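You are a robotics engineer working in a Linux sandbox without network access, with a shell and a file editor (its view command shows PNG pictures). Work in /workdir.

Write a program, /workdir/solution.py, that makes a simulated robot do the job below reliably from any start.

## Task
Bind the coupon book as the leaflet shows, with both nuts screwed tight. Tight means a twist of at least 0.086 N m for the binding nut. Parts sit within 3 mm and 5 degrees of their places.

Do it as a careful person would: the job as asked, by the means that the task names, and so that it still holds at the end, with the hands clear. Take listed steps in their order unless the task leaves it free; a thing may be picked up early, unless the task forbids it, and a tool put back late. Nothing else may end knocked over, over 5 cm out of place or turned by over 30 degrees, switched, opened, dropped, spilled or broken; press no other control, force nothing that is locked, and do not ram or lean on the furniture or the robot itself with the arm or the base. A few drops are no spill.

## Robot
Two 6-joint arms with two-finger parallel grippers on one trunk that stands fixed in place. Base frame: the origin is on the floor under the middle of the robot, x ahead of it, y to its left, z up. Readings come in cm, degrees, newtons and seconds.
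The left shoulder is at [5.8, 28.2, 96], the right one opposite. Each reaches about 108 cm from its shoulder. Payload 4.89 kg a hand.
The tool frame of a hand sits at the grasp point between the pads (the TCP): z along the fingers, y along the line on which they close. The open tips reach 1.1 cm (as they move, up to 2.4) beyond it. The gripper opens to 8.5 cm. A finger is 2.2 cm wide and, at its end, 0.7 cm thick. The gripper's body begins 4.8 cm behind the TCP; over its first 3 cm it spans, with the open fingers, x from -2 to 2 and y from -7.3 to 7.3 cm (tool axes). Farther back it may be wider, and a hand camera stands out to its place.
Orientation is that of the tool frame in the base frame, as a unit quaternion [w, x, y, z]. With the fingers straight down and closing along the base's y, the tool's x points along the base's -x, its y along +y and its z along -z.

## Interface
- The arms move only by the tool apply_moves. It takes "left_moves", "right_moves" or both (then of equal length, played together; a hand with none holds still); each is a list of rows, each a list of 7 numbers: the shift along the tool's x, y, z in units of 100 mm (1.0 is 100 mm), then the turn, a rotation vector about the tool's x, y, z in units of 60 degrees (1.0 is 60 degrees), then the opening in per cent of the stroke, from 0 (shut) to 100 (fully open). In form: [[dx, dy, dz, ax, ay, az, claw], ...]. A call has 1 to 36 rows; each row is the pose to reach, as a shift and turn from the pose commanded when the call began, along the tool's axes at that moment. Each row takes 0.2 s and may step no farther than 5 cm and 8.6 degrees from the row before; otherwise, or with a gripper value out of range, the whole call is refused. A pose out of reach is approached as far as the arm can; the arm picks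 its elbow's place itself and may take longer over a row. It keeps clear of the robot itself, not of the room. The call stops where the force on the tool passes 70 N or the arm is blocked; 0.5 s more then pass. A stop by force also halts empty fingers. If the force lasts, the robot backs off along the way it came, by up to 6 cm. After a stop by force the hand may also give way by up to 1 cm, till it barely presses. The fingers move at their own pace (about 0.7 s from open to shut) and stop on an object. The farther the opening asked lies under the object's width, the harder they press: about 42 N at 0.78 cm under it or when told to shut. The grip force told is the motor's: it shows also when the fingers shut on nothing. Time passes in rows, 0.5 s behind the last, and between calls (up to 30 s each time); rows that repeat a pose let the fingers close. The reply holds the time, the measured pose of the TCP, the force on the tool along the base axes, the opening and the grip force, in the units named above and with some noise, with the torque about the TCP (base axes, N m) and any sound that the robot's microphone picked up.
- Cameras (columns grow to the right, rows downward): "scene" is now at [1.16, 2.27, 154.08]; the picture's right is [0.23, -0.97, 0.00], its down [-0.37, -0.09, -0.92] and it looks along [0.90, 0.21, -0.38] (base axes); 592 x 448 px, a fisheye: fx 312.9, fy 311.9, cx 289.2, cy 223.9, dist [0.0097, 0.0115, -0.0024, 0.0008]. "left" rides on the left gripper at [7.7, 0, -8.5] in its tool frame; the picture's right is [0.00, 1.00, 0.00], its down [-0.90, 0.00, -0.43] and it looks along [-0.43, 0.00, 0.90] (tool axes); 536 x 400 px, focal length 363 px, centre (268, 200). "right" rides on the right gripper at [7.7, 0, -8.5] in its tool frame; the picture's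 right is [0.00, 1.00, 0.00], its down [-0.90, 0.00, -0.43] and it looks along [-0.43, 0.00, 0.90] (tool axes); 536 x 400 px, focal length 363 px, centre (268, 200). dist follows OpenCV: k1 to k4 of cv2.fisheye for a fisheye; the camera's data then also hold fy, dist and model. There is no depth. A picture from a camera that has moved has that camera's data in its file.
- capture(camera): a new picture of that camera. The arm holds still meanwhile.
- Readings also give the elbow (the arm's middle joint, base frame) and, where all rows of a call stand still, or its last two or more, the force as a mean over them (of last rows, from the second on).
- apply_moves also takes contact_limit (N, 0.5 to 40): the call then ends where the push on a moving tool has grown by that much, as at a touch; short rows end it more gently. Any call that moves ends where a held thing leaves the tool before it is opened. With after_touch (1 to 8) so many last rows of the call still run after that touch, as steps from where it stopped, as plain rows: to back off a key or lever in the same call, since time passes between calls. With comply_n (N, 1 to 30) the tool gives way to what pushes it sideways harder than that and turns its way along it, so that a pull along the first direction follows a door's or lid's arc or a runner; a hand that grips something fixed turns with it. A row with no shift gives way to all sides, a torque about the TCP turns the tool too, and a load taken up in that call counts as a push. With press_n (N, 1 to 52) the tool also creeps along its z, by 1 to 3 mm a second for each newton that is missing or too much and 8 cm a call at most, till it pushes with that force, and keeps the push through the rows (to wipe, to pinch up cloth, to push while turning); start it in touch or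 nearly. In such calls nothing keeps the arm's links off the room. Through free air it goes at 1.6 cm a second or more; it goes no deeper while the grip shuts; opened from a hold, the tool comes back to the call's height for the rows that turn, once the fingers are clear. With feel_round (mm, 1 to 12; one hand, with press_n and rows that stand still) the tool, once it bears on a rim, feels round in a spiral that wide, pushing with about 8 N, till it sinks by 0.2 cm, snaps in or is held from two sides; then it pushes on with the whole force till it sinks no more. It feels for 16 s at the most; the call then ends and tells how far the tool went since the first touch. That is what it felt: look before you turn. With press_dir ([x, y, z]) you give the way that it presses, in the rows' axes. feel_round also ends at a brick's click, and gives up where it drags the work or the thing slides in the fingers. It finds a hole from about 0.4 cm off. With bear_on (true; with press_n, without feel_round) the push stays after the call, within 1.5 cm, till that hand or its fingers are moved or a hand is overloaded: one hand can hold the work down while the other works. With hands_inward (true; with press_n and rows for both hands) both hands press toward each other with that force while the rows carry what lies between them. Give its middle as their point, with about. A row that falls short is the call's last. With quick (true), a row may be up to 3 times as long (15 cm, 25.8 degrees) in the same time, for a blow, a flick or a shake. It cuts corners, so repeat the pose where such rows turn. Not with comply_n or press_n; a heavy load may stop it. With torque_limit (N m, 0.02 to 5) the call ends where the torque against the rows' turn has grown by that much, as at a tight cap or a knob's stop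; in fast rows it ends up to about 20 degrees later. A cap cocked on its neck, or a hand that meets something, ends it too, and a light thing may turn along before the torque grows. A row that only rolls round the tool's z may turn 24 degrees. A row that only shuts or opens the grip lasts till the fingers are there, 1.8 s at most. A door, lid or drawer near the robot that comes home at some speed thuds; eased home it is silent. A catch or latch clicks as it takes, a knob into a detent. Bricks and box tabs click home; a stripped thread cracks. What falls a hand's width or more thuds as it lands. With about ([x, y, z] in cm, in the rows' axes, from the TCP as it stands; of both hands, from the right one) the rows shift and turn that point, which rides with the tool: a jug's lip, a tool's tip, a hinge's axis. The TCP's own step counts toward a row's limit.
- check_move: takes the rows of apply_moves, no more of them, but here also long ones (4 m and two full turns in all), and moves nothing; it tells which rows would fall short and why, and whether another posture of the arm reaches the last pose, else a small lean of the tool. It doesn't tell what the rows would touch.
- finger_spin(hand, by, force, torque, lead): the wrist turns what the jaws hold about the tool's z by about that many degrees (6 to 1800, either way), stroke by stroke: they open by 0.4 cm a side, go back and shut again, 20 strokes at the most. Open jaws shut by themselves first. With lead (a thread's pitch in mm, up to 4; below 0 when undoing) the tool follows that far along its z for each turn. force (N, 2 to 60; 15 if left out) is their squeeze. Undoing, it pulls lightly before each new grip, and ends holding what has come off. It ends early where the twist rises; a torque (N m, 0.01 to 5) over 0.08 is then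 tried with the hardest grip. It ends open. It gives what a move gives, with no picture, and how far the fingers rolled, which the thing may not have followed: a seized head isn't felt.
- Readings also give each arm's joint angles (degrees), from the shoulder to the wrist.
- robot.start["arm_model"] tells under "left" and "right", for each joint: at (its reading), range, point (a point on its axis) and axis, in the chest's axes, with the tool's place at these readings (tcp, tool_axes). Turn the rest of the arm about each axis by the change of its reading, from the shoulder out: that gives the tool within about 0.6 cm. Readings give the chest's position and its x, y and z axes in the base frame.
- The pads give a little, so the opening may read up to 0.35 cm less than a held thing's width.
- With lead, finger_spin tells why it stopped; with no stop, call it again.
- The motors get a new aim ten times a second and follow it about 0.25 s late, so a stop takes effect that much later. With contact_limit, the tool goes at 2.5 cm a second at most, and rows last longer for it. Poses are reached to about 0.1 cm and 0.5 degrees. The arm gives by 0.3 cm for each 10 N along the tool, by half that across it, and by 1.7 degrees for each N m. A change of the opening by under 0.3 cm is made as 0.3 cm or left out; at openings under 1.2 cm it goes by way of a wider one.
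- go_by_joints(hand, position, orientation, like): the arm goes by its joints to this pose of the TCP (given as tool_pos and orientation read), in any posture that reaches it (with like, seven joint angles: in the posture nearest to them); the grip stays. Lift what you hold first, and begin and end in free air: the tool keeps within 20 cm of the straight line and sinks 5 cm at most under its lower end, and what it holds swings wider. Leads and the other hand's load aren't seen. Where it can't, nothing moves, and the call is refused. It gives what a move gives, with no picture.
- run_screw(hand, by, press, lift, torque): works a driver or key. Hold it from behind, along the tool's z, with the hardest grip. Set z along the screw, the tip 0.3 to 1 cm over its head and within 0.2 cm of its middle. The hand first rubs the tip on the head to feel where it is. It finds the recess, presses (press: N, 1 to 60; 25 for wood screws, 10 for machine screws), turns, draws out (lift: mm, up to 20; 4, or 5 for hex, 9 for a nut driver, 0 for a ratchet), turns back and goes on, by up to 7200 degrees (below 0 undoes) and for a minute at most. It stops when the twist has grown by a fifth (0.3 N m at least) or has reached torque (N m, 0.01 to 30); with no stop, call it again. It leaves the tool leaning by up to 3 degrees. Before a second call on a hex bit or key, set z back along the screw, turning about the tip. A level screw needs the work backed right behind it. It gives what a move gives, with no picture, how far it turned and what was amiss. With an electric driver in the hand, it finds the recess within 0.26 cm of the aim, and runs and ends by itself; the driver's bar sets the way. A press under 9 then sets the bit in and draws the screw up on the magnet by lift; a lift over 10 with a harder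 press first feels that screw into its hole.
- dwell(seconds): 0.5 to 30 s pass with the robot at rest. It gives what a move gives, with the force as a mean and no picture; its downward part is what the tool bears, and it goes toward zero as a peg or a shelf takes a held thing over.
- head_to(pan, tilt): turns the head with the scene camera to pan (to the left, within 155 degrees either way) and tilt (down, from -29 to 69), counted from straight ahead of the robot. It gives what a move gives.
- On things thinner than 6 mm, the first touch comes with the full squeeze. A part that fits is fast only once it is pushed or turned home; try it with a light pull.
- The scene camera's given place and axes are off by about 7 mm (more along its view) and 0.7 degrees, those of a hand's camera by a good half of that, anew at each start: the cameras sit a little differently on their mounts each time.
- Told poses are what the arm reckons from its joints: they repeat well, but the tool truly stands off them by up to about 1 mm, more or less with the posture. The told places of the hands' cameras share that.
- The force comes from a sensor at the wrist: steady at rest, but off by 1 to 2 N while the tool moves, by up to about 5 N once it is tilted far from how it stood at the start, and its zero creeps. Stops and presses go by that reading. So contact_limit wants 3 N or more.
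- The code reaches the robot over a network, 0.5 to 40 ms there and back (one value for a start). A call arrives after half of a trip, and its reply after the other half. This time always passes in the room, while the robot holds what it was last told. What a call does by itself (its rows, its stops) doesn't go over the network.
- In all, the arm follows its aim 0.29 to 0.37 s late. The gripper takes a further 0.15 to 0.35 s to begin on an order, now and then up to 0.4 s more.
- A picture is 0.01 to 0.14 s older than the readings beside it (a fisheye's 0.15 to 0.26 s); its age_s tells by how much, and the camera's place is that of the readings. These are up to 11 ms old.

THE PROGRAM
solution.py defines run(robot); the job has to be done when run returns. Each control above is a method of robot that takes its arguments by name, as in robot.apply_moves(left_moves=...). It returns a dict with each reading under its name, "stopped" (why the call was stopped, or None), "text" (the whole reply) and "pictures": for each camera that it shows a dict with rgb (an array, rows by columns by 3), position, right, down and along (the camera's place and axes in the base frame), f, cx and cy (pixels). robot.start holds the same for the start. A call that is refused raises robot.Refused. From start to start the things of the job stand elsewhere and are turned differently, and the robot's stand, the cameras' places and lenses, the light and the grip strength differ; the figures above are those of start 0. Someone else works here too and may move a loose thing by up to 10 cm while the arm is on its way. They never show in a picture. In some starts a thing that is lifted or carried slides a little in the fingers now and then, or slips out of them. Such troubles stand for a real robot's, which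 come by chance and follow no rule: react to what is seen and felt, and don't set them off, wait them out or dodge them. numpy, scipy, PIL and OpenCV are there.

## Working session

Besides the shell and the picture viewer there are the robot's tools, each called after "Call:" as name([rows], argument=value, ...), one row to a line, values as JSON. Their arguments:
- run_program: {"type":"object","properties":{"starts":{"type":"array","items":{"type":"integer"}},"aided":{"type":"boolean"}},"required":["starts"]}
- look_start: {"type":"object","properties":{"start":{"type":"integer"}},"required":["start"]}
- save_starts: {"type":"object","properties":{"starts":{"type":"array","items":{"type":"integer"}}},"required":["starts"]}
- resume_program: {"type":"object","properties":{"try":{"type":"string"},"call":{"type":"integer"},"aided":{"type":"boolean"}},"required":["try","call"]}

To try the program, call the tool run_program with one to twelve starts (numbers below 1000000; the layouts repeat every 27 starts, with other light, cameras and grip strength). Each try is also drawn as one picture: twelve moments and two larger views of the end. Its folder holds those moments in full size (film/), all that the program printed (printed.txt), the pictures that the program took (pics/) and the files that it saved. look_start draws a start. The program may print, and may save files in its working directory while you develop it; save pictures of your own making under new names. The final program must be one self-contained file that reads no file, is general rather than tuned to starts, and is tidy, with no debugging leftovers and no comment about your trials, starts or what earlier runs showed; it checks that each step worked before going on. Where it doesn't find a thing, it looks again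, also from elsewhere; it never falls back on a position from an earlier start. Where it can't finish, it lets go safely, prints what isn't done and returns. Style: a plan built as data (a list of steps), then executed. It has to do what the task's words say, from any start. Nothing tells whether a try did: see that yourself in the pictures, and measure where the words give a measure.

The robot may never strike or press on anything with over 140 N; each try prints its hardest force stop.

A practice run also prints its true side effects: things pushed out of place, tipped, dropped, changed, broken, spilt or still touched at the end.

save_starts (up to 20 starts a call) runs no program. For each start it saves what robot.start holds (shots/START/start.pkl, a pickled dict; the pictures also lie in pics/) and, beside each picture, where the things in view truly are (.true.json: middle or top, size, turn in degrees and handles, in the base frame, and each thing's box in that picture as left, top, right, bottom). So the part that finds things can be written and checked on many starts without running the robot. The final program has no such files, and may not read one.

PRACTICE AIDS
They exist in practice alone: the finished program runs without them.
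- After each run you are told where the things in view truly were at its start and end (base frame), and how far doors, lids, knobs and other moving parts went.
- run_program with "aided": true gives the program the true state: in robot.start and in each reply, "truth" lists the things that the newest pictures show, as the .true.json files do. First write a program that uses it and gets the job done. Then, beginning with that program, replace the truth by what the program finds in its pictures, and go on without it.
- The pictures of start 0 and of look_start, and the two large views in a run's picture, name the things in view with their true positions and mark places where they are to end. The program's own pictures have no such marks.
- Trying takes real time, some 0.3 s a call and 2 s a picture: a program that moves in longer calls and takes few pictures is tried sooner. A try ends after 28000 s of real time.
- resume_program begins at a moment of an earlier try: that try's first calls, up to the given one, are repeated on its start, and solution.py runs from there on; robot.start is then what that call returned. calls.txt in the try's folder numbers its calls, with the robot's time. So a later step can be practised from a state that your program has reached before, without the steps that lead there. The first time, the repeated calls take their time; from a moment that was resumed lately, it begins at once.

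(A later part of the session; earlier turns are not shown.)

```bash
cd /workdir; cat src/e_nuts.py
```

```text
# ---------------------------------------------------------------- fetching a nut

NUT_BITE = 0.2
TILTS = (-28.0, 50.0)


def see_nut(bench, arm, nut, others):
    """Measure a nut from three sides; False if there is none about that place."""
    arm.asked, outlines = STROKE, []
    for yaw, tilt in ((90 * arm.side, 22), (90 * arm.side, -5), (0, -5)):
        view = bench.look_from(arm, tool_turn(yaw, tilt), nut.middle, (0.0, -1.0, 16.5))
        spots = brass_spots(view, nut.middle[2], others)
        spot = min(spots, key=lambda spot: np.linalg.norm(spot - nut.middle), default=None)
        if spot is None or np.linalg.norm(spot - nut.middle) > (1.6 if outlines else 3.0):
            return False
        if not outlines:
            nut.pose = shift(*spot)
        outlines.append((view, brass_outline(view, spot)))
    pose = shape_nut(outlines, nut.middle)
    if pose is not None:
        nut.pose = pose
    return pose is not None


def find_nut(bench, goal):
    """The loose nut nearest to the goal, freshly measured; looks round about it, then all over the desk."""
    for search in (False, False, True, False, True, False):
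        if search or not bench.nuts:
            note_nuts(bench, all_of(sweep(bench)))
        if not bench.nuts:
            continue
        nut = min(bench.nuts, key=lambda nut: np.linalg.norm(nut.middle - goal) + 20 * bench.failed.count(nut))
        arm = bench.nearest_arm(nut.middle)
        if see_nut(bench, arm, nut, bench.yellow_shapes()) and nut.middle[2] < bench.level + POST_HEIGHT:
            return nut
        bench.nuts.remove(nut)
        for spot in nut_spots(bench, bench.look_at(arm, nut.middle, 30.0)):
            if all(np.linalg.norm(spot - other.middle) > 1.5 for other in bench.nuts):
                bench.nuts.append(Nut(shift(*spot)))
    raise Trouble("no loose nut is in sight")


def nut_grip(bench, nut, yaw, tilt, bite):
    """The tool pose that takes the nut with the tips as near to bite past its middle as there is room for."""
    roofs = bench.roofs(but=nut)
    for depth in np.arange(bite, -0.05, -0.1):
        tool = shift(*nut.middle) @ tool_turn(yaw, tilt) @ shift(z=depth - tip_reach(2 * NUT_RADIUS))
        if hand_room(tool, 2 * NUT_RADIUS, roofs) > 0.08:
            return tool, bite - depth
    return None, bite


def straight_grip(bench, arm, nut):
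    """A tool pose along the axis of an upright nut, or None."""
    options = []
    for yaw in range(-120, 121, 15) if nut.upright else ():
        tool, short = nut_grip(bench, nut, yaw, 0.0, NUT_BITE)
        if tool is not None and arm.reaches(tool):
            room = headroom(carry(tool, hand_points(2 * NUT_RADIUS + 3 * GAP)), bench.roofs(but=nut), 0.6)
            options.append((5 * short + (room < 0) + 0.002 * abs(yaw) + bench.failed.count((nut, yaw)), yaw, tool))
    if not options:
        return None
    _, yaw, tool = min(options, key=lambda option: option[0])
    bench.failed.append((nut, yaw))
    return tool


def righting_grip(bench, nut):
    """An arm, its tool pose on the nut, and the tilt at which it holds the nut most nearly upright."""
    axis, options = nut.pose[:3, 2], []
    heading = np.degrees(np.arctan2(axis[1], axis[0]))
    yaws = (heading, heading - 180 * np.sign(heading)) if 1 < slope_of(nut.pose) < 179 else range(-120, 121, 30)
    for arm, yaw, tilt in product(bench.arms, yaws, (0, -10, -20, -28, 15, 30, 45)):
        tool, short = nut_grip(bench, nut, yaw, tilt, 0.45)
        if tool is not None and arm.reaches(tool):
            lean = np.degrees(np.arctan2(*carry(turn(z=-yaw), axis)[[0, 2]]))
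            lean = lean if abs(lean) < 179 else np.copysign(180, tilt - 10)
            then = np.clip(tilt - lean, *TILTS)
            cost = (0.06 * abs(tilt - lean - then) + 0.01 * abs(tilt) + 4 * short + 0.002 * abs(yaw)
                    + 0.4 * max(arm.stretch(tool) + 3 - FULL_STRETCH, 0) + 0.02 * abs(nut.middle[1] - arm.shoulder[1])
                    + bench.failed.count((nut, arm, tilt)))
            options.append((cost, arm, tool, tilt, then))
    if not options:
        bench.failed.append(nut)
        raise Trouble("no hand can get at the nut")
    _, arm, tool, tilt, then = min(options, key=lambda option: option[0])
    bench.failed.append((nut, arm, tilt))
    return arm, tool, then


def pick_nut(bench, arm, nut, tool):
    """Look at the nut once more from just above, then take it and lift it."""
    bench.use(arm).asked = 5.0
    bench.travel(arm, shift(z=4.5) @ tool)
    seen = find_cap(arm.look(), nut.pose)
    if seen is None:
        raise Trouble("the nut is no longer where it was")
    tool = shift(*(seen - nut.middle) / 2) @ tool
    nut.pose = shift(*(seen - nut.middle) / 2) @ nut.pose
    close_on(bench, arm, tool, 2 * NUT_RADIUS, False, nut.name)
    arm.load = (nut, shift(y=-(inverse(arm.pose) @ nut.pose)[1, 3]) @ inverse(arm.pose) @ nut.pose)
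    arm.set_fingers(0.0)
    bench.go(arm, bench.raised(arm, arm.aim), step=1.2)


def free_place(bench, nut, near, usable):
    """The usable place on the board nearest to a point that has room all round a nut."""
    places = carry(bench.board, box_points(np.arange(-11, 12, 2.0), np.arange(-31, 32, 2.0), (NUT_HEIGHT / 2,)))
    around, roofs = np.vstack([radius * circle(16) for radius in (0.8, 1.6, 2.4, 3.2)]), bench.roofs(but=nut)
    for place in places[np.linalg.norm(places - near, axis=1).argsort()]:
        if headroom(place + around - 0.4 * UP, roofs) > 0 and usable(place):
            return place
    raise Trouble("there is no room to set the nut down")


def stand_up(bench, nut, worker, near):
    """Set a nut upright in a free place near a point, where the working arm can take it."""
    arm, tool, tilt = righting_grip(bench, nut)
    held = inverse(tool) @ nut.pose

    def tools_at(place):
        tools = [tool_turn(yaw, tilt) for yaw in sorted((0, 90, -90), key=lambda yaw: abs(yaw - tool_angles(tool)[0]))]
        tools = [placed(each, place + 0.4 * UP - carry(each, held[:3, 3])) for each in tools]
        return [each for each in tools
                if arm.reaches(each, 1.0) and hand_room(shift(z=0.6) @ each, 2 * NUT_RADIUS, bench.roofs(but=nut)) > 0]

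    place = free_place(bench, nut, near,
                       lambda place: worker.reaches(shift(*place + 2 * UP) @ tool_turn(0), 3.0) and tools_at(place))
    pick_nut(bench, arm, nut, tool)
    set_down(bench, arm, shift(z=-0.4) @ tools_at(place)[0] @ arm.load[1])
    nut.pose = shift(*place)


def fetch_nut(bench, arm, goal):
    """Get a nut into this hand, upright and in line with the fingers."""
    for _ in range(5):
        nut = find_nut(bench, goal)
        tool = straight_grip(bench, arm, nut)
        if tool is not None:
            return pick_nut(bench, arm, nut, tool)
        stand_up(bench, nut, arm, nut.middle)
        goal = nut.middle
    raise Trouble("the nut would not stand upright")


# ---------------------------------------------------------------- screwing

PITCH = 0.08
SWING = 115.0
RING_GRIP = 0.38
PRESS = 7.0
TWIST = 0.165
LEAST_TWIST = 0.11


def over_post(book, post):
    return shift(*carry(book, TIPS[post]) + 3.0 * UP) @ tool_turn(0)


def arms_for(bench, book, post, spare):
    return [arm for arm in bench.arms if arm.reaches(over_post(book, post), spare)]


def before_book(bench):
    return carry(bench.book, BACK.middle) - [4.0, 0.0, 0.0]


def bring_nearer(bench, posts):
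    """Slide the book till these posts are within reach, or else clear a nut out of its way."""
    rim, roofs = carry(bench.book, BACK.points - BACK.thick / 2 * UP), bench.roofs(but=BACK)
    for way in sorted(box_points(np.arange(0, -15, -0.5), np.arange(-6, 6.1, 1.0), (0,)), key=np.linalg.norm):
        goal = shift(*way) @ bench.book
        if all(arms_for(bench, goal, post, 1.0) for post in posts) and all(
                headroom(rim + way * share, roofs, 0.4) > 0 for share in (0.25, 0.5, 0.75, 1.0)):
            return slide_book(bench, goal)
    nut = find_nut(bench, before_book(bench))
    stand_up(bench, nut, bench.nearest_arm(nut.middle), before_book(bench) - [12.0, 0.0, 0.0])


def choose_post(bench):
    """The post to do next and the arm that reaches it best."""
    posts = sorted({0, 1} - bench.tight)
    for _ in range(4):
        for post in posts:
            arms = arms_for(bench, bench.book, post, 0.2)
            if arms:
                return post, min(arms, key=lambda arm: arm.stretch(over_post(bench.book, post)))
        bring_nearer(bench, posts)
    raise Trouble("the post is out of reach")


def nut_slide(view, arm):
    """How far the held nut shows from where it was taken, across the camera's line of sight."""
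    pose = view.tool @ arm.load[1]
    outline = brass_outline(view, pose[:3, 3])
    centre = view.project(pose[:3, 3])
    ends = outline[np.abs(outline[:, 0] - centre[0]) < 0.55 * view.scale_at(pose[:3, 3])]
    ends = ends[ends[:, 1] < centre[1]]
    return np.median(outline_misses(view, ends, pose)) if len(ends) > 2 else np.inf


def set_on_post(bench, arm, post):
    """Lower the held nut onto the post's end."""
    nut, held = arm.load
    facing = tool_turn(np.clip(yaw_of(bench.book) + 90 * np.sign(TIPS[post, 1]), -130, 130), 20)
    for aside in (0.0, 2.5 * np.sign(facing[0, 1])):
        view = bench.look_from(arm, facing, carry(bench.book, TIPS[post]), (aside, -3.0, 17.0))
        well_held = abs(nut_slide(view, arm)) < 0.2
        if well_held and measure_book(bench, view, (post,), BAR) and post not in bench.capped:
            break
    else:
        raise Trouble("the post is not where it was" if well_held else "the nut has slid in the fingers")
    middle = carry(bench.book, TIPS[post]) + NUT_HEIGHT / 2 * UP
    tool = placed(tool_turn(SWING), middle - carry(tool_turn(SWING), held[:3, 3]))
    bench.travel(arm, shift(z=0.6) @ tool)
    touched = arm.feel(shift(z=-0.9) @ tool, force=3.0, step=0.1)
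    bench.check_load(arm)
    if not touched or arm.pose[2, 3] > tool[2, 3] + 0.45:
        raise Trouble("the nut did not come down on the post")
    arm.load = None
    bench.nuts.remove(nut)
    bench.capped.add(post)


def ease_off(arm):
    """Open the fingers and take the push off."""
    arm.set_fingers(2 * (NUT_RADIUS + GAP))
    arm.follow([shift(z=1.1) @ arm.aim] * 2)
    arm.aim = arm.pose


def grip_anew(bench, arm, tips, yaw=SWING):
    """Take the nut with the finger tips level with this point on its axis; returns the wrist's idle twist."""
    tool = shift(*tips + tip_reach(2 * NUT_RADIUS) * UP) @ tool_turn(yaw)
    arm.asked = 2 * (NUT_RADIUS + GAP)
    if np.linalg.norm(arm.aim[:3, 3] - tool[:3, 3]) > 2.0:
        bench.travel(bench.use(arm), shift(z=1.5) @ tool)
    elif abs(tool_angles(arm.aim)[0] - yaw) > 5:
        arm.roll(tool_angles(arm.aim)[0] - yaw, settle=0)
    idle = arm.moment[2]
    if arm.move(tool, step=0.5, contact_limit=8.0):
        raise Trouble("the fingers met something beside the nut")
    idle = (idle + arm.moment[2]) / 2
    arm.set_fingers(0.0)
    if abs(arm.opening - 2 * NUT_RADIUS) > 0.25:
        raise Trouble("the nut is not on the post")
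    return idle


def run_down(bench, arm, foot, height):
    """Turn the nut, stroke by stroke, till it bears on the bar; the press keeps the book from turning with it."""
    for _ in range(int(height / PITCH * 360 / (2 * SWING)) + 3):
        if not arm.holds():
            grip_anew(bench, arm, foot + (height + RING_GRIP + 0.07) * UP)
        arm.follow([arm.aim] * 4, press_n=PRESS)
        stopped = arm.roll(2 * SWING, step=12.0, press_n=PRESS, torque_limit=0.07)
        height = max(height - PITCH * (SWING - tool_angles(arm.pose)[0]) / 360, 0.0)
        ease_off(arm)
        if stopped and height < 0.15:
            return


def feel_twist(bench, arm, foot, yaw):
    """Turn the nut by its knurled ring in brisk steps; returns the greatest twist felt.

    The stroke ends before slipping fingers reach the bar, whose drag would be felt as twist.
    """
    idle, press, greatest = grip_anew(bench, arm, foot + RING_GRIP * UP, yaw), PRESS, 0.0
    arm.follow([arm.aim] * 4, press_n=press)
    for _ in range(6):
        arm.roll(12.0, settle=0, press_n=press)
        twist, clearance = arm.moment[2] - idle, arm.pose[2, 3] - tip_reach(arm.opening) - foot[2]
        if clearance > 0.05:
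            greatest = max(greatest, twist)
        if greatest >= TWIST or clearance < 0.16:
            break
        press += 1.5 * (twist > 0.08)
    ease_off(arm)
    return greatest


def tighten(bench, arm, foot):
    """Returns the twist reached; weak fingers slip short of the full one and work the nut on in several strokes."""
    foot = np.r_[foot[:2], touch(bench, arm, foot, (yaw_of(bench.book) + 90) % 180 - 90)[2]]
    arm.move(shift(z=1.2) @ arm.aim, settle=0)
    reached, needed = 0.0, TWIST
    for _ in range(14):
        yaw = tool_angles(arm.aim)[0]
        reached = max(reached, feel_twist(bench, arm, foot, yaw if yaw > -45 else SWING))
        if reached >= needed:
            return reached
        if reached > 0.07:
            needed = max(needed - 0.01, LEAST_TWIST)
    raise Trouble("the nut does not get tight")


def nut_height(bench, arm, post):
    """How far above its seat the nut on this post sits, by pictures."""
    seat = bench.book @ seat_of_nut(post)
    nut = Nut(shift(z=0.2) @ seat)
    if not see_nut(bench, arm, nut, bench.yellow_shapes(but=post)) or np.linalg.norm(nut.middle[:2] - seat[:2, 3]) > 0.5:
        raise Trouble("the nut is not on the post")
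    return max(nut.middle[2] - seat[2, 3], 0.0)


def bind_post(bench):
    """Put a nut on one post and screw it tight."""
    if bench.unsure:
        find_book(bench)
    bench.home = bench.book if bench.home is None else bench.home
    post, arm = choose_post(bench)
    if post in bench.capped:
        height = nut_height(bench, arm, post)
    else:
        fetch_nut(bench, arm, before_book(bench))
        set_on_post(bench, arm, post)
        height = POST_HEIGHT - seat_of(BAR)[2, 3]
    foot = carry(bench.book @ seat_of(BAR), HOLES[post])
    run_down(bench, arm, foot, height)
    twist = tighten(bench, arm, foot)
    find_book(bench, arm)
    if nut_height(bench, arm, post) > 0.25:
        raise Trouble("the nut does not sit on the bar")
    bench.tight.add(post)
    print(f"A nut is tight, with a twist of {twist:.3f} N m.")


def bring_home(bench):
    """Slide the book back if the screwing has shifted it."""
    if bench.unsure:
        find_book(bench)
    for _ in range(3):
        if np.abs(carry(inverse(bench.home) @ bench.book, HOLES) - HOLES)[:, :2].max() < 0.2:
            return
        slide_book(bench, bench.home)
    raise Trouble("the book does not come to its place")
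```

Call:
run_program(starts=[108,115,116,119,121,122,125,127,130,132,133,134])

```text
start 108: the program ran to its end; ended at 771 s after 404 calls; force stops 0; side effects: none; picture: runs/029_start108/film.png
truly, at the start (base frame, cm): blue coupon middle [76.3, 6.7, 75.6], turned -90.0 degrees; green coupon middle [67.4, -36.3, 75.6], turned -90.0 degrees; yellow coupon middle [67.5, 6.7, 75.6], turned -90.0 degrees; pink coupon middle [76.2, -36.3, 75.6], turned -90.0 degrees; front cover middle [85.5, 6.7, 75.6], turned -90.0 degrees; binding bar middle [86.2, -41.3, 75.0], turned -61.0 degrees; binding nut middle [94.8, -12.8, 75.0], turned -93.0 degrees; binding nut middle [93.1, -33.8, 75.2], turned 122.0 degrees; back cover middle [78.7, -14.8, 76.0], turned -90.0 degrees; brown work board middle [78.7, -14.8, 74.7], turned -90.0 degrees
truly, at the end (base frame, cm): blue coupon middle [78.7, -14.6, 75.0], turned -90.0 degrees; green coupon middle [78.7, -14.7, 75.2], turned -90.0 degrees; yellow coupon middle [78.7, -14.6, 75.4], turned -90.0 degrees; pink coupon middle [78.7, -14.7, 75.6], turned -90.0 degrees; front cover middle [79.1, -14.6, 75.8], turned -90.0 degrees; binding bar middle [80.7, -14.7, 76.4], turned -90.0 degrees; binding nut middle [80.8, -9.7, 77.5], turned 124.0 degrees; back cover middle [78.7, -14.7, 76.0], turned -91.0 degrees; brown work board middle [78.7, -14.8, 74.7], turned -90.0 degrees
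157 Trying to put the binding bar on the posts: the fingers missed the binding bar.
306 A nut is tight, with a twist of 0.190 N m.
402 A nut is tight, with a twist of 0.165 N m.

start 115: the program ran to its end; ended at 851 s after 433 calls; force stops 0; side effects: none; picture: runs/029_start115/film.png
truly, at the start (base frame, cm): blue coupon middle [76.3, 16.7, 75.6], turned -90.0 degrees; green coupon middle [67.4, -26.3, 75.6], turned -90.0 degrees; yellow coupon middle [67.5, 16.7, 75.6], turned -90.0 degrees; pink coupon middle [76.2, -26.3, 75.6], turned -90.0 degrees; front cover middle [85.5, 16.7, 75.6], turned -90.0 degrees; binding bar middle [64.0, -6.2, 75.0], turned 84.0 degrees; binding nut middle [94.8, -24.1, 75.0], turned -160.0 degrees; binding nut middle [95.0, 19.4, 74.9], turned 49.0 degrees; back cover middle [78.7, -4.8, 76.0], turned -90.0 degrees; brown work board middle [78.7, -4.8, 74.7], turned -90.0 degrees
truly, at the end (base frame, cm): blue coupon middle [78.7, -5.0, 75.0], turned -89.0 degrees; green coupon middle [78.7, -5.0, 75.2], turned -89.0 degrees; yellow coupon middle [78.7, -5.0, 75.4], turned -89.0 degrees; pink coupon middle [78.7, -5.0, 75.6], turned -89.0 degrees; front cover middle [79.1, -5.0, 75.8], turned -88.0 degrees; binding bar middle [80.8, -5.0, 76.4], turned -89.0 degrees; binding nut middle [80.7, 0.0, 77.5], turned 68.0 degrees; binding nut middle [80.9, -10.0, 77.5], turned 158.0 degrees
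294 A nut is tight, with a twist of 0.210 N m.
431 A nut is tight, with a twist of 0.250 N m.

start 116: the program ran to its end; ended at 753 s after 402 calls; force stops 0; side effects: none; picture: runs/029_start116/film.png
truly, at the start (base frame, cm): blue coupon middle [81.3, 11.7, 75.6], turned -90.0 degrees; green coupon middle [72.4, -31.3, 75.6], turned -90.0 degrees; yellow coupon middle [72.5, 11.7, 75.6], turned -90.0 degrees; pink coupon middle [81.2, -31.3, 75.6], turned -90.0 degrees; front cover middle [90.5, 11.7, 75.6], turned -90.0 degrees; binding bar middle [86.8, -35.6, 75.0], turned 95.0 degrees; binding nut middle [96.7, -26.6, 75.2], turned -153.0 degrees; binding nut middle [75.0, -10.0, 75.2], turned 41.0 degrees; back cover middle [83.7, -9.8, 76.0], turned -90.0 degrees; brown work board middle [83.7, -9.8, 74.7], turned -90.0 degrees
truly, at the end (base frame, cm): blue coupon middle [83.7, -9.8, 75.0], turned -90.0 degrees; green coupon middle [83.7, -9.8, 75.2], turned -90.0 degrees; yellow coupon middle [83.7, -9.8, 75.4], turned -90.0 degrees; pink coupon middle [83.7, -9.8, 75.6], turned -90.0 degrees; front cover middle [84.1, -9.8, 75.8], turned -90.0 degrees; binding bar middle [85.7, -9.8, 76.4], turned 90.0 degrees; binding nut middle [85.8, -4.8, 77.5], turned -101.0 degrees
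274 A nut is tight, with a twist of 0.205 N m.
288 Trying to screw the second nut tight: the binding nut slipped out of the fingers.
388 A nut is tight, with a twist of 0.170 N m.

start 119: the program ran to its end; ended at 749 s after 408 calls; force stops 0; side effects: none; picture: runs/029_start119/film.png
truly, at the start (base frame, cm): blue coupon middle [76.3, 16.7, 75.6], turned -90.0 degrees; green coupon middle [67.4, -26.3, 75.6], turned -90.0 degrees; yellow coupon middle [67.5, 16.7, 75.6], turned -90.0 degrees; pink coupon middle [76.2, -26.3, 75.6], turned -90.0 degrees; front cover middle [85.5, 16.7, 75.6], turned -90.0 degrees; binding bar middle [88.8, -32.1, 75.0], turned -154.0 degrees; binding nut middle [93.5, -8.8, 75.2], turned -54.0 degrees; binding nut middle [70.8, -15.2, 75.2], turned 21.0 degrees; back cover middle [78.7, -4.8, 76.0], turned -90.0 degrees; brown work board middle [78.7, -4.8, 74.7], turned -90.0 degrees
truly, at the end (base frame, cm): blue coupon middle [78.8, -4.9, 75.0], turned -91.0 degrees; green coupon middle [78.7, -5.0, 75.2], turned -91.0 degrees; yellow coupon middle [78.7, -4.9, 75.4], turned -91.0 degrees; pink coupon middle [78.8, -4.9, 75.6], turned -91.0 degrees; front cover middle [79.2, -4.9, 75.8], turned -91.0 degrees; binding bar middle [80.8, -5.0, 76.4], turned 89.0 degrees; binding nut middle [80.7, -10.0, 77.5], turned 144.0 degrees; binding nut middle [80.9, 0.0, 77.5], turned -113.0 degrees
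163 Trying to put the binding bar on the posts: the binding bar slipped out of the fingers.
291 A nut is tight, with a twist of 0.215 N m.
406 A nut is tight, with a twist of 0.190 N m.

start 121: the program ran to its end; ended at 718 s after 381 calls; force stops 0; side effects: none; picture: runs/029_start121/film.png
truly, at the start (base frame, cm): blue coupon middle [81.3, 11.7, 75.6], turned -90.0 degrees; green coupon middle [72.4, -31.3, 75.6], turned -90.0 degrees; yellow coupon middle [72.5, 11.7, 75.6], turned -90.0 degrees; pink coupon middle [81.2, -31.3, 75.6], turned -90.0 degrees; front cover middle [90.5, 11.7, 75.6], turned -90.0 degrees; binding bar middle [92.4, -39.1, 75.0], turned -79.0 degrees; binding nut middle [71.0, -6.2, 75.2], turned -99.0 degrees; binding nut middle [74.9, -3.6, 75.2], turned 134.0 degrees; back cover middle [83.7, -9.8, 76.0], turned -90.0 degrees; brown work board middle [83.7, -9.8, 74.7], turned -90.0 degrees
truly, at the end (base frame, cm): blue coupon middle [83.7, -9.9, 75.0], turned -90.0 degrees; green coupon middle [83.7, -9.9, 75.2], turned -90.0 degrees; yellow coupon middle [83.7, -9.8, 75.4], turned -90.0 degrees; pink coupon middle [83.7, -9.8, 75.6], turned -90.0 degrees; front cover middle [84.1, -9.9, 75.8], turned -90.0 degrees; binding bar middle [85.7, -9.9, 76.4], turned 90.0 degrees; binding nut middle [85.7, -14.9, 77.5], turned 126.0 degrees; binding nut middle [85.8, -4.9, 77.5], turned 10.0 degrees
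282 A nut is tight, with a twist of 0.165 N m.
379 A nut is tight, with a twist of 0.195 N m.

start 122: the program ran to its end; ended at 739 s after 391 calls; force stops 0; side effects: none; picture: runs/029_start122/film.png
truly, at the start (base frame, cm): blue coupon middle [76.3, 21.7, 75.6], turned -90.0 degrees; green coupon middle [67.4, -21.3, 75.6], turned -90.0 degrees; yellow coupon middle [67.5, 21.7, 75.6], turned -90.0 degrees; pink coupon middle [76.2, -21.3, 75.6], turned -90.0 degrees; front cover middle [85.5, 21.7, 75.6], turned -90.0 degrees; binding bar middle [87.6, -16.5, 75.0], turned -108.0 degrees; binding nut middle [68.9, 6.5, 75.2], turned -96.0 degrees; binding nut middle [64.6, 7.4, 75.2], turned -169.0 degrees; back cover middle [78.7, 0.2, 76.0], turned -90.0 degrees; brown work board middle [78.7, 0.2, 74.7], turned -90.0 degrees
truly, at the end (base frame, cm): blue coupon middle [78.7, 0.2, 75.0], turned -91.0 degrees; green coupon middle [78.7, 0.2, 75.2], turned -91.0 degrees; yellow coupon middle [78.7, 0.2, 75.4], turned -91.0 degrees; pink coupon middle [78.7, 0.1, 75.6], turned -91.0 degrees; front cover middle [79.1, 0.2, 75.8], turned -90.0 degrees; binding bar middle [80.7, 0.2, 76.4], turned -91.0 degrees; binding nut middle [80.7, -4.8, 77.5], turned 63.0 degrees
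71 Trying to put the green coupon on the posts: the green coupon slipped out of the fingers.
292 A nut is tight, with a twist of 0.165 N m.
389 A nut is tight, with a twist of 0.205 N m.

start 125: the program ran to its end; ended at 728 s after 387 calls; force stops 0; side effects: none; picture: runs/029_start125/film.png
truly, at the start (base frame, cm): blue coupon middle [76.3, 11.7, 75.6], turned -90.0 degrees; green coupon middle [67.4, -31.3, 75.6], turned -90.0 degrees; yellow coupon middle [67.5, 11.7, 75.6], turned -90.0 degrees; pink coupon middle [76.2, -31.3, 75.6], turned -90.0 degrees; front cover middle [85.5, 11.7, 75.6], turned -90.0 degrees; binding bar middle [86.1, -41.0, 75.0], turned 95.0 degrees; binding nut middle [92.2, -21.0, 75.2], turned 172.0 degrees; binding nut middle [85.0, -17.0, 75.2], turned -117.0 degrees
truly, at the end (base frame, cm): blue coupon middle [78.7, -9.8, 75.0], turned -90.0 degrees; green coupon middle [78.6, -9.9, 75.2], turned -89.0 degrees; yellow coupon middle [78.6, -9.8, 75.4], turned -90.0 degrees; pink coupon middle [78.7, -9.9, 75.6], turned -89.0 degrees; front cover middle [79.1, -9.8, 75.8], turned -89.0 degrees; binding bar middle [80.6, -9.8, 76.4], turned 91.0 degrees; binding nut middle [80.7, -4.8, 77.5], turned 122.0 degrees
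157 Trying to put the binding bar on the posts: the binding bar slipped out of the fingers.
288 A nut is tight, with a twist of 0.170 N m.
385 A nut is tight, with a twist of 0.245 N m.

start 127: the program ran to its end; ended at 777 s after 404 calls; force stops 0; side effects: none; picture: runs/029_start127/film.png
truly, at the start (base frame, cm): blue coupon middle [76.3, 6.7, 75.6], turned -90.0 degrees; green coupon middle [67.4, -36.3, 75.6], turned -90.0 degrees; yellow coupon middle [67.5, 6.7, 75.6], turned -90.0 degrees; pink coupon middle [76.2, -36.3, 75.6], turned -90.0 degrees; front cover middle [85.5, 6.7, 75.6], turned -90.0 degrees; binding bar middle [90.7, -30.3, 75.0], turned 86.0 degrees; binding nut middle [63.8, -16.3, 75.2], turned 93.0 degrees; binding nut middle [64.8, -21.8, 75.2], turned -124.0 degrees
truly, at the end (base frame, cm): blue coupon middle [78.7, -14.8, 75.0], turned -90.0 degrees; green coupon middle [78.7, -14.8, 75.2], turned -90.0 degrees; yellow coupon middle [78.7, -14.8, 75.4], turned -91.0 degrees; pink coupon middle [78.7, -14.9, 75.6], turned -90.0 degrees; front cover middle [79.1, -14.8, 75.8], turned -90.0 degrees; binding bar middle [80.8, -14.9, 76.4], turned -90.0 degrees; binding nut middle [80.9, -9.9, 77.5], turned -34.0 degrees; binding nut middle [80.7, -19.9, 77.5], turned 101.0 degrees; back cover middle [78.8, -14.8, 76.0], turned -91.0 degrees; brown work board middle [78.7, -14.8, 74.7], turned -90.0 degrees
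281 A nut is tight, with a twist of 0.195 N m.
390 A nut is tight, with a twist of 0.185 N m.

start 130: the program ran to its end; ended at 693 s after 366 calls; force stops 0; side effects: none; picture: runs/029_start130/film.png
truly, at the start (base frame, cm): blue coupon middle [76.3, 1.7, 75.6], turned -90.0 degrees; green coupon middle [67.4, -41.3, 75.6], turned -90.0 degrees; yellow coupon middle [67.5, 1.7, 75.6], turned -90.0 degrees; pink coupon middle [76.2, -41.3, 75.6], turned -90.0 degrees; front cover middle [85.5, 1.7, 75.6], turned -90.0 degrees; binding bar middle [87.4, -41.9, 75.0], turned 55.0 degrees; binding nut middle [84.5, -23.0, 75.2], turned 60.0 degrees; binding nut middle [91.8, -17.3, 75.2], turned 6.0 degrees; back cover middle [78.7, -19.8, 76.0], turned -90.0 degrees; brown work board middle [78.7, -19.8, 74.7], turned -90.0 degrees
truly, at the end (base frame, cm): blue coupon middle [78.7, -19.9, 75.0], turned -89.0 degrees; yellow coupon middle [78.7, -19.9, 75.4], turned -89.0 degrees; front cover middle [79.1, -19.9, 75.8], turned -90.0 degrees; binding bar middle [80.8, -20.0, 76.4], turned 91.0 degrees; back cover middle [78.8, -19.9, 76.0], turned -90.0 degrees; brown work board middle [78.7, -19.8, 74.7], turned -90.0 degrees
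268 A nut is tight, with a twist of 0.165 N m.
364 A nut is tight, with a twist of 0.230 N m.

start 132: the program ran to its end; ended at 765 s after 393 calls; force stops 0; side effects: none; picture: runs/029_start132/film.png
truly, at the start (base frame, cm): blue coupon middle [76.3, 11.7, 75.6], turned -90.0 degrees; green coupon middle [67.4, -31.3, 75.6], turned -90.0 degrees; yellow coupon middle [67.5, 11.7, 75.6], turned -90.0 degrees; pink coupon middle [76.2, -31.3, 75.6], turned -90.0 degrees; front cover middle [85.5, 11.7, 75.6], turned -90.0 degrees; binding bar middle [89.3, -29.3, 75.0], turned -60.0 degrees; binding nut middle [71.4, -14.9, 75.2], turned 13.0 degrees; binding nut middle [67.1, -10.1, 75.2], turned -24.0 degrees; back cover middle [78.7, -9.8, 76.0], turned -90.0 degrees; brown work board middle [78.7, -9.8, 74.7], turned -90.0 degrees
truly, at the end (base frame, cm): blue coupon middle [78.8, -9.8, 75.0], turned -90.0 degrees; green coupon middle [78.8, -9.9, 75.2], turned -90.0 degrees; yellow coupon middle [78.7, -9.8, 75.4], turned -90.0 degrees; pink coupon middle [78.7, -9.8, 75.6], turned -90.0 degrees; front cover middle [79.2, -9.8, 75.8], turned -90.0 degrees; binding bar middle [80.8, -9.8, 76.4], turned 90.0 degrees; binding nut middle [80.8, -4.8, 77.5], turned -123.0 degrees; binding nut middle [80.8, -14.8, 77.5], turned -156.0 degrees
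281 A nut is tight, with a twist of 0.210 N m.
379 A nut is tight, with a twist of 0.175 N m.

start 133: the program ran to its end; ended at 767 s after 405 calls; force stops 0; side effects: none; picture: runs/029_start133/film.png
truly, at the start (base frame, cm): blue coupon middle [76.3, 6.7, 75.6], turned -90.0 degrees; green coupon middle [67.4, -36.3, 75.6], turned -90.0 degrees; yellow coupon middle [67.5, 6.7, 75.6], turned -90.0 degrees; pink coupon middle [76.2, -36.3, 75.6], turned -90.0 degrees; front cover middle [85.5, 6.7, 75.6], turned -90.0 degrees; binding bar middle [87.6, -41.6, 75.0], turned -127.0 degrees; binding nut middle [64.3, -19.4, 75.2], turned 72.0 degrees; binding nut middle [90.5, -14.0, 75.2], turned 100.0 degrees; back cover middle [78.7, -14.8, 76.0], turned -90.0 degrees; brown work board middle [78.7, -14.8, 74.7], turned -90.0 degrees
truly, at the end (base frame, cm): blue coupon middle [78.7, -14.8, 75.0], turned -91.0 degrees; green coupon middle [78.7, -14.9, 75.2], turned -91.0 degrees; yellow coupon middle [78.7, -14.8, 75.4], turned -90.0 degrees; pink coupon middle [78.7, -14.8, 75.6], turned -90.0 degrees; front cover middle [79.1, -14.9, 75.8], turned -90.0 degrees; binding bar middle [80.7, -14.9, 76.4], turned 90.0 degrees; binding nut middle [80.8, -9.9, 77.5], turned -47.0 degrees; binding nut middle [80.7, -19.9, 77.5], turned -38.0 degrees; back cover middle [78.7, -14.9, 76.0], turned -91.0 degrees; brown work board middle [78.7, -14.8, 74.7], turned -90.0 degrees
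160 Trying to put the binding bar on the posts: the fingers missed the binding bar.
294 A nut is tight, with a twist of 0.165 N m.
391 A nut is tight, with a twist of 0.185 N m.

start 134: the program ran to its end; ended at 797 s after 434 calls; force stops 0; side effects: none; picture: runs/029_start134/film.png
truly, at the start (base frame, cm): blue coupon middle [86.3, 16.7, 75.6], turned -90.0 degrees; green coupon middle [77.4, -26.3, 75.6], turned -90.0 degrees; yellow coupon middle [77.5, 16.7, 75.6], turned -90.0 degrees; pink coupon middle [86.2, -26.3, 75.6], turned -90.0 degrees; front cover middle [95.5, 16.7, 75.6], turned -90.0 degrees; binding bar middle [74.9, -4.7, 75.0], turned -61.0 degrees; binding nut middle [82.9, -6.3, 75.2], turned 46.0 degrees; binding nut middle [91.2, -15.0, 75.2], turned 69.0 degrees; back cover middle [88.7, -4.8, 76.0], turned -90.0 degrees; brown work board middle [88.7, -4.8, 74.7], turned -90.0 degrees
truly, at the end (base frame, cm): blue coupon middle [88.8, -4.9, 75.0], turned -91.0 degrees; green coupon middle [88.7, -5.0, 75.2], turned -91.0 degrees; yellow coupon middle [88.7, -4.9, 75.4], turned -91.0 degrees; pink coupon middle [88.8, -4.9, 75.6], turned -90.0 degrees; front cover middle [89.1, -4.9, 75.8], turned -90.0 degrees; binding bar middle [90.8, -4.9, 76.4], turned -91.0 degrees; binding nut middle [90.8, -9.9, 77.5], turned -86.0 degrees; binding nut middle [90.9, 0.1, 77.5], turned -65.0 degrees
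290 A nut is tight, with a twist of 0.180 N m.
419 A nut is tight, with a twist of 0.170 N m.
```

```bash
cd /workdir; ls runs/029_start130 runs/029_start130/film | head -60; cat runs/029_start130/printed.txt; cat mont.py; cat pic.py; cat lg.sh
```

```text
runs/029_start130:
calls.txt
film
film.png
log.txt
pics
printed.txt
solution.py
state_0.txt
state_105.txt
state_129.txt
state_149.txt
state_171.txt
state_268.txt
state_364.txt
state_41.txt
state_61.txt
state_83.txt

runs/029_start130/film:
00_0s.png
01_31s.png
02_58s.png
03_107s.png
04_137s.png
05_171s.png
06_213s.png
07_265s.png
08_328s.png
09_454s.png
10_563s.png
11_693s.png
268 A nut is tight, with a twist of 0.165 N m.
364 A nut is tight, with a twist of 0.230 N m.
import sys,glob
from PIL import Image,ImageDraw
def mont(files,out,cols=3,scale=1,rot=False):
    ims=[Image.open(f).convert('RGB') for f in files]
    if rot: ims=[m.rotate(180) for m in ims]
    w=int(max(m.width for m in ims)*scale);h=int(max(m.height for m in ims)*scale)
    W=Image.new('RGB',(w*cols,h*((len(ims)+cols-1)//cols)))
    for i,m in enumerate(ims):
        m=m.resize((int(m.width*scale),int(m.height*scale)),Image.LANCZOS)
        ImageDraw.Draw(m).text((3,3),files[i].split('/')[-1],fill=(255,255,0))
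        W.paste(m,(w*(i%cols),h*(i//cols)))
    W.save(out)
if __name__=='__main__':
    a=sys.argv
    mont(a[5:],a[1],int(a[2]),float(a[3]),a[4]=='r')
import sys,glob,os
def pics(run):
    d=glob.glob('/workdir/runs/%s*'%run)[0]
    calls=[int(l.split()[0]) for l in open(d+'/calls.txt') if 'capture' in l]
    fs=sorted(f for f in glob.glob(d+'/pics/*.png') if not os.path.basename(f).startswith('000'))
    fs.sort(key=lambda f:int(os.path.basename(f).split('_')[0]))
    return d,calls,fs
if __name__=='__main__':
    d,calls,fs=pics(sys.argv[1])
    m=dict(zip(calls[-len(fs):],fs[-len(calls):]))
    print(' '.join(m[int(c)] for c in sys.argv[2:]))
#!/bin/bash
sed -E -e "s/[\"'](left|right) joints allow[^\"]*\",? ?//g" -e 's/; the commanded pose now lies[^"[]*//g' -e 's/\[ *"stopped in row[^]]*\]//' -e 's/ +/ /g' runs/$1*/log.txt | cut -c1-${2:-220}
```

View /workdir/runs/029_start130/film.png

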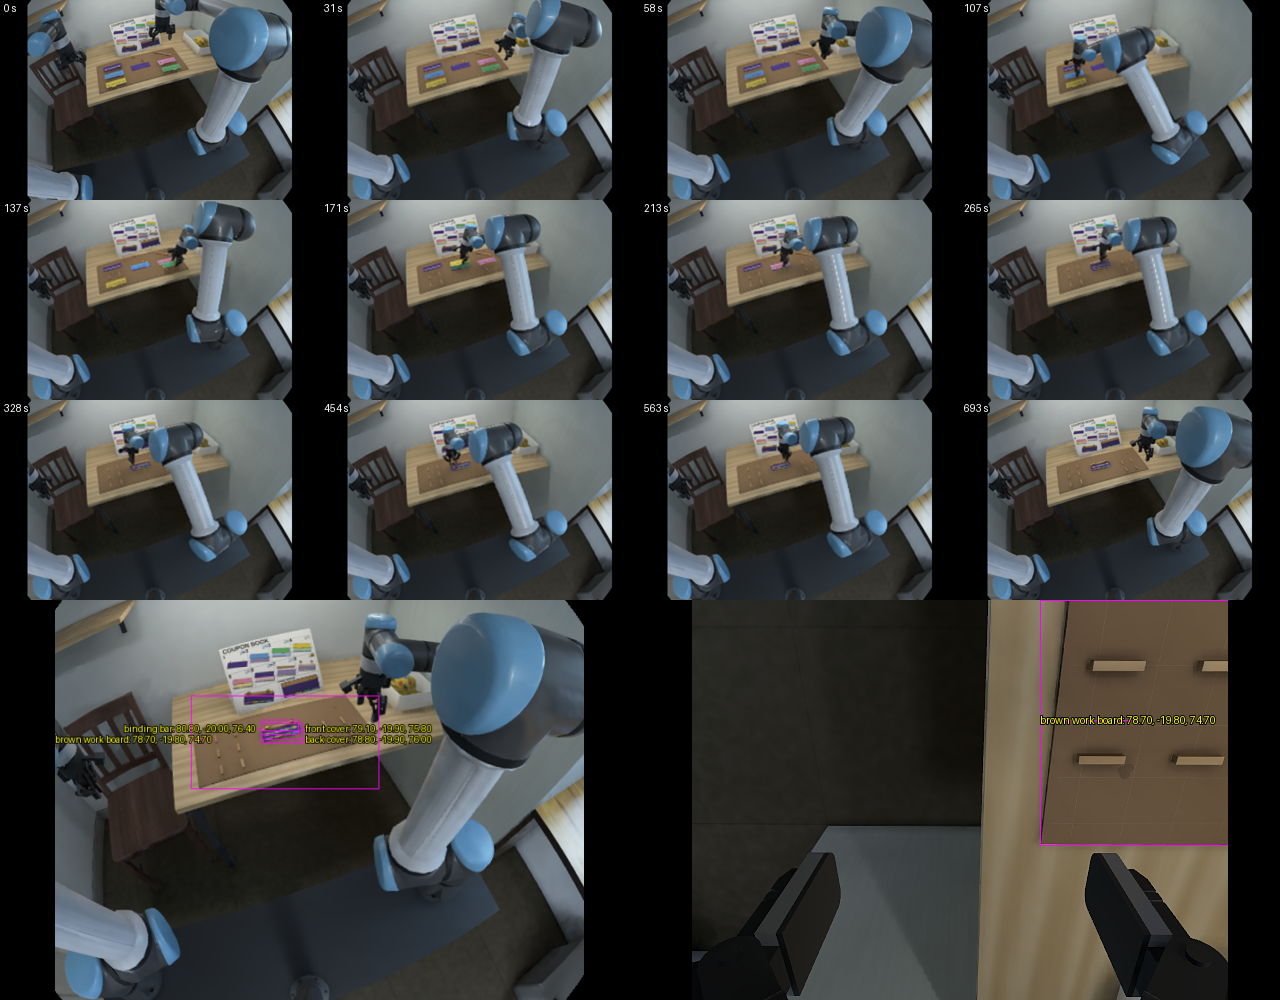

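```bash
cd /workdir; fs=""; for s in 108 115 116 119 121 122 125 127 130 132 133 134; do f=$(ls runs/029_start$s/pics/*.png | sort -t/ -k4 -n | tail -3 | head -1); fs="$fs $f"; done; echo $fs; python3 mont.py v/end29.png 4 0.7 n $fs
```

```text
runs/029_start108/pics/447_right.png runs/029_start115/pics/478_right.png runs/029_start116/pics/436_right.png runs/029_start119/pics/452_right.png runs/029_start121/pics/422_right.png runs/029_start122/pics/433_right.png runs/029_start125/pics/428_right.png runs/029_start127/pics/438_right.png runs/029_start130/pics/407_right.png runs/029_start132/pics/427_right.png runs/029_start133/pics/440_right.png runs/029_start134/pics/469_left.png
```

```bash
cd /workdir; for s in 108 115 116 119 121 122 125 127 130 132 133 134; do echo "== $s"; ./lg.sh 029_start$s 200 | grep -E "feel_twist|PRINT|slide_book|nut_height|cpu" ; done
```

```text
== 108
157 PRINT Trying to put the binding bar on the posts: the fingers missed the binding bar.
298 feel_twist 0 0.19 0.07/0.39/79/6 0.14/0.40/79/6 0.18/0.38/79/9 None
306 nut_height 0.0
306 PRINT A nut is tight, with a twist of 0.190 N m.
394 feel_twist 0 0.165 0.07/0.35/79/6 0.14/0.32/79/7 None
402 nut_height 0.0
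402 PRINT A nut is tight, with a twist of 0.165 N m.
404 cpu 30.236900662
== 115
285 feel_twist 0 0.21 0.03/0.36/80/5 0.13/0.35/80/6 0.15/0.34/80/7 0.23/0.32/80/8 None
294 nut_height 0.0
294 PRINT A nut is tight, with a twist of 0.210 N m.
423 feel_twist 1 0.25 0.18/0.40/88/6 0.08/0.35/84/7 0.14/0.27/80/7 0.27/0.25/80/7 None
431 nut_height 0.0
431 PRINT A nut is tight, with a twist of 0.250 N m.
433 cpu 31.830979132
== 116
266 feel_twist -1 0.205 0.09/0.32/84/7 0.12/0.32/84/8 0.16/0.33/84/9 0.21/0.33/84/11 None
274 nut_height 0.0
274 PRINT A nut is tight, with a twist of 0.205 N m.
288 PRINT Trying to screw the second nut tight: the binding nut slipped out of the fingers.
380 feel_twist -2 0.17 0.18/0.36/87/7 None
388 nut_height 0.0
388 PRINT A nut is tight, with a twist of 0.170 N m.
400 slide_book [85.74 -9.78 74.81 -0. -0. -0.75] [85.75 -9.79 74.8 0. 0. -0.85]
402 cpu 32.139043173
== 119
163 PRINT Trying to put the binding bar on the posts: the binding bar slipped out of the fingers.
282 feel_twist 0 0.215 -0.02/0.42/79/6 0.10/0.39/79/6 0.12/0.36/79/8 0.20/0.34/79/8 None
291 nut_height 0.0
291 PRINT A nut is tight, with a twist of 0.215 N m.
398 feel_twist 1 0.19 0.15/0.41/84/8 0.21/0.41/84/7 None
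406 nut_height 0.0
406 PRINT A nut is tight, with a twist of 0.190 N m.
408 cpu 28.479200831
== 121
274 feel_twist 0 0.165 0.05/0.38/79/7 0.07/0.34/79/6 0.11/0.33/79/7 0.16/0.33/79/7 0.19/0.31/79/10 None
282 nut_height 0.0
282 PRINT A nut is tight, with a twist of 0.165 N m.
371 feel_twist 1 0.195 0.11/0.38/79/6 0.15/0.37/79/8 0.21/0.35/79/9 None
379 nut_height 0.0
379 PRINT A nut is tight, with a twist of 0.195 N m.
381 cpu 28.009047281
== 122
71 PRINT Trying to put the green coupon on the posts: the green coupon slipped out of the fingers.
284 feel_twist 0 0.165 0.11/0.40/78/6 0.16/0.40/78/8 None
292 nut_height 0.0
292 PRINT A nut is tight, with a twist of 0.165 N m.
381 feel_twist 0 0.205 0.14/0.39/89/6 0.22/0.38/89/8 None
389 nut_height 0.0
389 PRINT A nut is tight, with a twist of 0.205 N m.
391 cpu 28.085054105
== 125
157 PRINT Trying to put the binding bar on the posts: the binding bar slipped out of the fingers.
280 feel_twist 0 0.17 0.09/0.47/81/7 0.13/0.46/81/8 0.17/0.45/81/9 None
288 nut_height 0.0
288 PRINT A nut is tight, with a twist of 0.170 N m.
377 feel_twist 1 0.245 0.12/0.49/81/7 0.15/0.48/81/8 0.23/0.46/81/9 None
385 nut_height 0.0
385 PRINT A nut is tight, with a twist of 0.245 N m.
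387 cpu 27.156697485
== 127
273 feel_twist 0 0.195 0.10/0.49/89/8 0.09/0.43/89/7 0.04/0.34/79/6 0.14/0.24/79/8 0.19/0.21/77/10 None
281 nut_height 0.029184344507228843
281 PRINT A nut is tight, with a twist of 0.195 N m.
371 feel_twist 0 0.16 0.17/0.41/84/8 0.14/0.37/89/6 0.06/0.26/84/6 0.01/0.17/77/8 None
381 feel_twist 115 0.185 0.10/0.43/89/6 0.05/0.37/79/6 0.10/0.27/79/5 0.19/0.21/79/8 None
390 nut_height 0.0
390 PRINT A nut is tight, with a twist of 0.185 N m.
402 slide_book [ 80.84 -14.78 74.89 -0. -0. -0.16] [ 80.85 -14.79 74.87 0. 0. -0.19]
404 cpu 28.540646483
== 130
260 feel_twist 0 0.165 0.04/0.39/80/6 0.10/0.37/80/6 0.12/0.36/80/7 0.17/0.34/80/9 None
268 nut_height 0.0012907584412999995
268 PRINT A nut is tight, with a twist of 0.165 N m.
356 feel_twist -1 0.23 0.14/0.43/84/6 0.23/0.42/84/8 None
364 nut_height 0.0
364 PRINT A nut is tight, with a twist of 0.230 N m.
366 cpu 27.689968251
== 132
273 feel_twist 0 0.21 0.09/0.36/84/6 0.09/0.30/80/6 0.17/0.29/80/6 0.17/0.27/80/8 0.22/0.25/80/8 None
281 nut_height 0.0
281 PRINT A nut is tight, with a twist of 0.210 N m.
371 feel_twist -1 0.175 0.17/0.38/87/7 0.10/0.32/80/6 0.16/0.24/80/8 0.19/0.21/80/10 None
379 nut_height 0.0
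379 PRINT A nut is tight, with a twist of 0.175 N m.
391 slide_book [80.79 -9.93 74.86 0. 0. 0.33] [80.79 -9.81 74.9 0. 0. 0.15]
393 cpu 25.50518323
== 133
160 PRINT Trying to put the binding bar on the posts: the fingers missed the binding bar.
286 feel_twist 0 0.165 0.11/0.38/80/7 0.16/0.37/80/8 None
294 nut_height 0.0
294 PRINT A nut is tight, with a twist of 0.165 N m.
383 feel_twist 0 0.185 0.10/0.42/87/7 0.16/0.42/87/9 0.19/0.42/87/9 None
391 nut_height 0.0
391 PRINT A nut is tight, with a twist of 0.185 N m.
403 slide_book [ 80.74 -14.85 74.84 0. -0. -0.21] [ 80.73 -14.88 74.88 0. 0. -0.4 ]
405 cpu 28.305366434
== 134
271 feel_twist -1 0.15 0.11/0.47/83/7 0.14/0.45/83/8 0.05/0.35/83/7 -0.04/0.19/80/7 None
281 feel_twist 115 0.18 0.13/0.47/83/6 0.05/0.38/83/6 -0.03/0.28/80/5 0.17/0.20/77/6 None
290 nut_height 0.04777608504385
290 PRINT A nut is tight, with a twist of 0.180 N m.
302 slide_book [87.04 -2.78 74.86 0. 0. -2.67] [87.08 -2.83 74.86 0. 0. -2.84]
410 feel_twist -3 0.17 0.05/0.28/80/7 0.12/0.26/80/6 0.15/0.25/80/7 0.16/0.20/80/8 None
419 nut_height 0.0
419 PRINT A nut is tight, with a twist of 0.170 N m.
432 slide_book [90.76 -4.88 74.9 0. -0. -0.56] [90.81 -4.9 74.86 0. 0. -0.89]
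434 cpu 28.677067646
```

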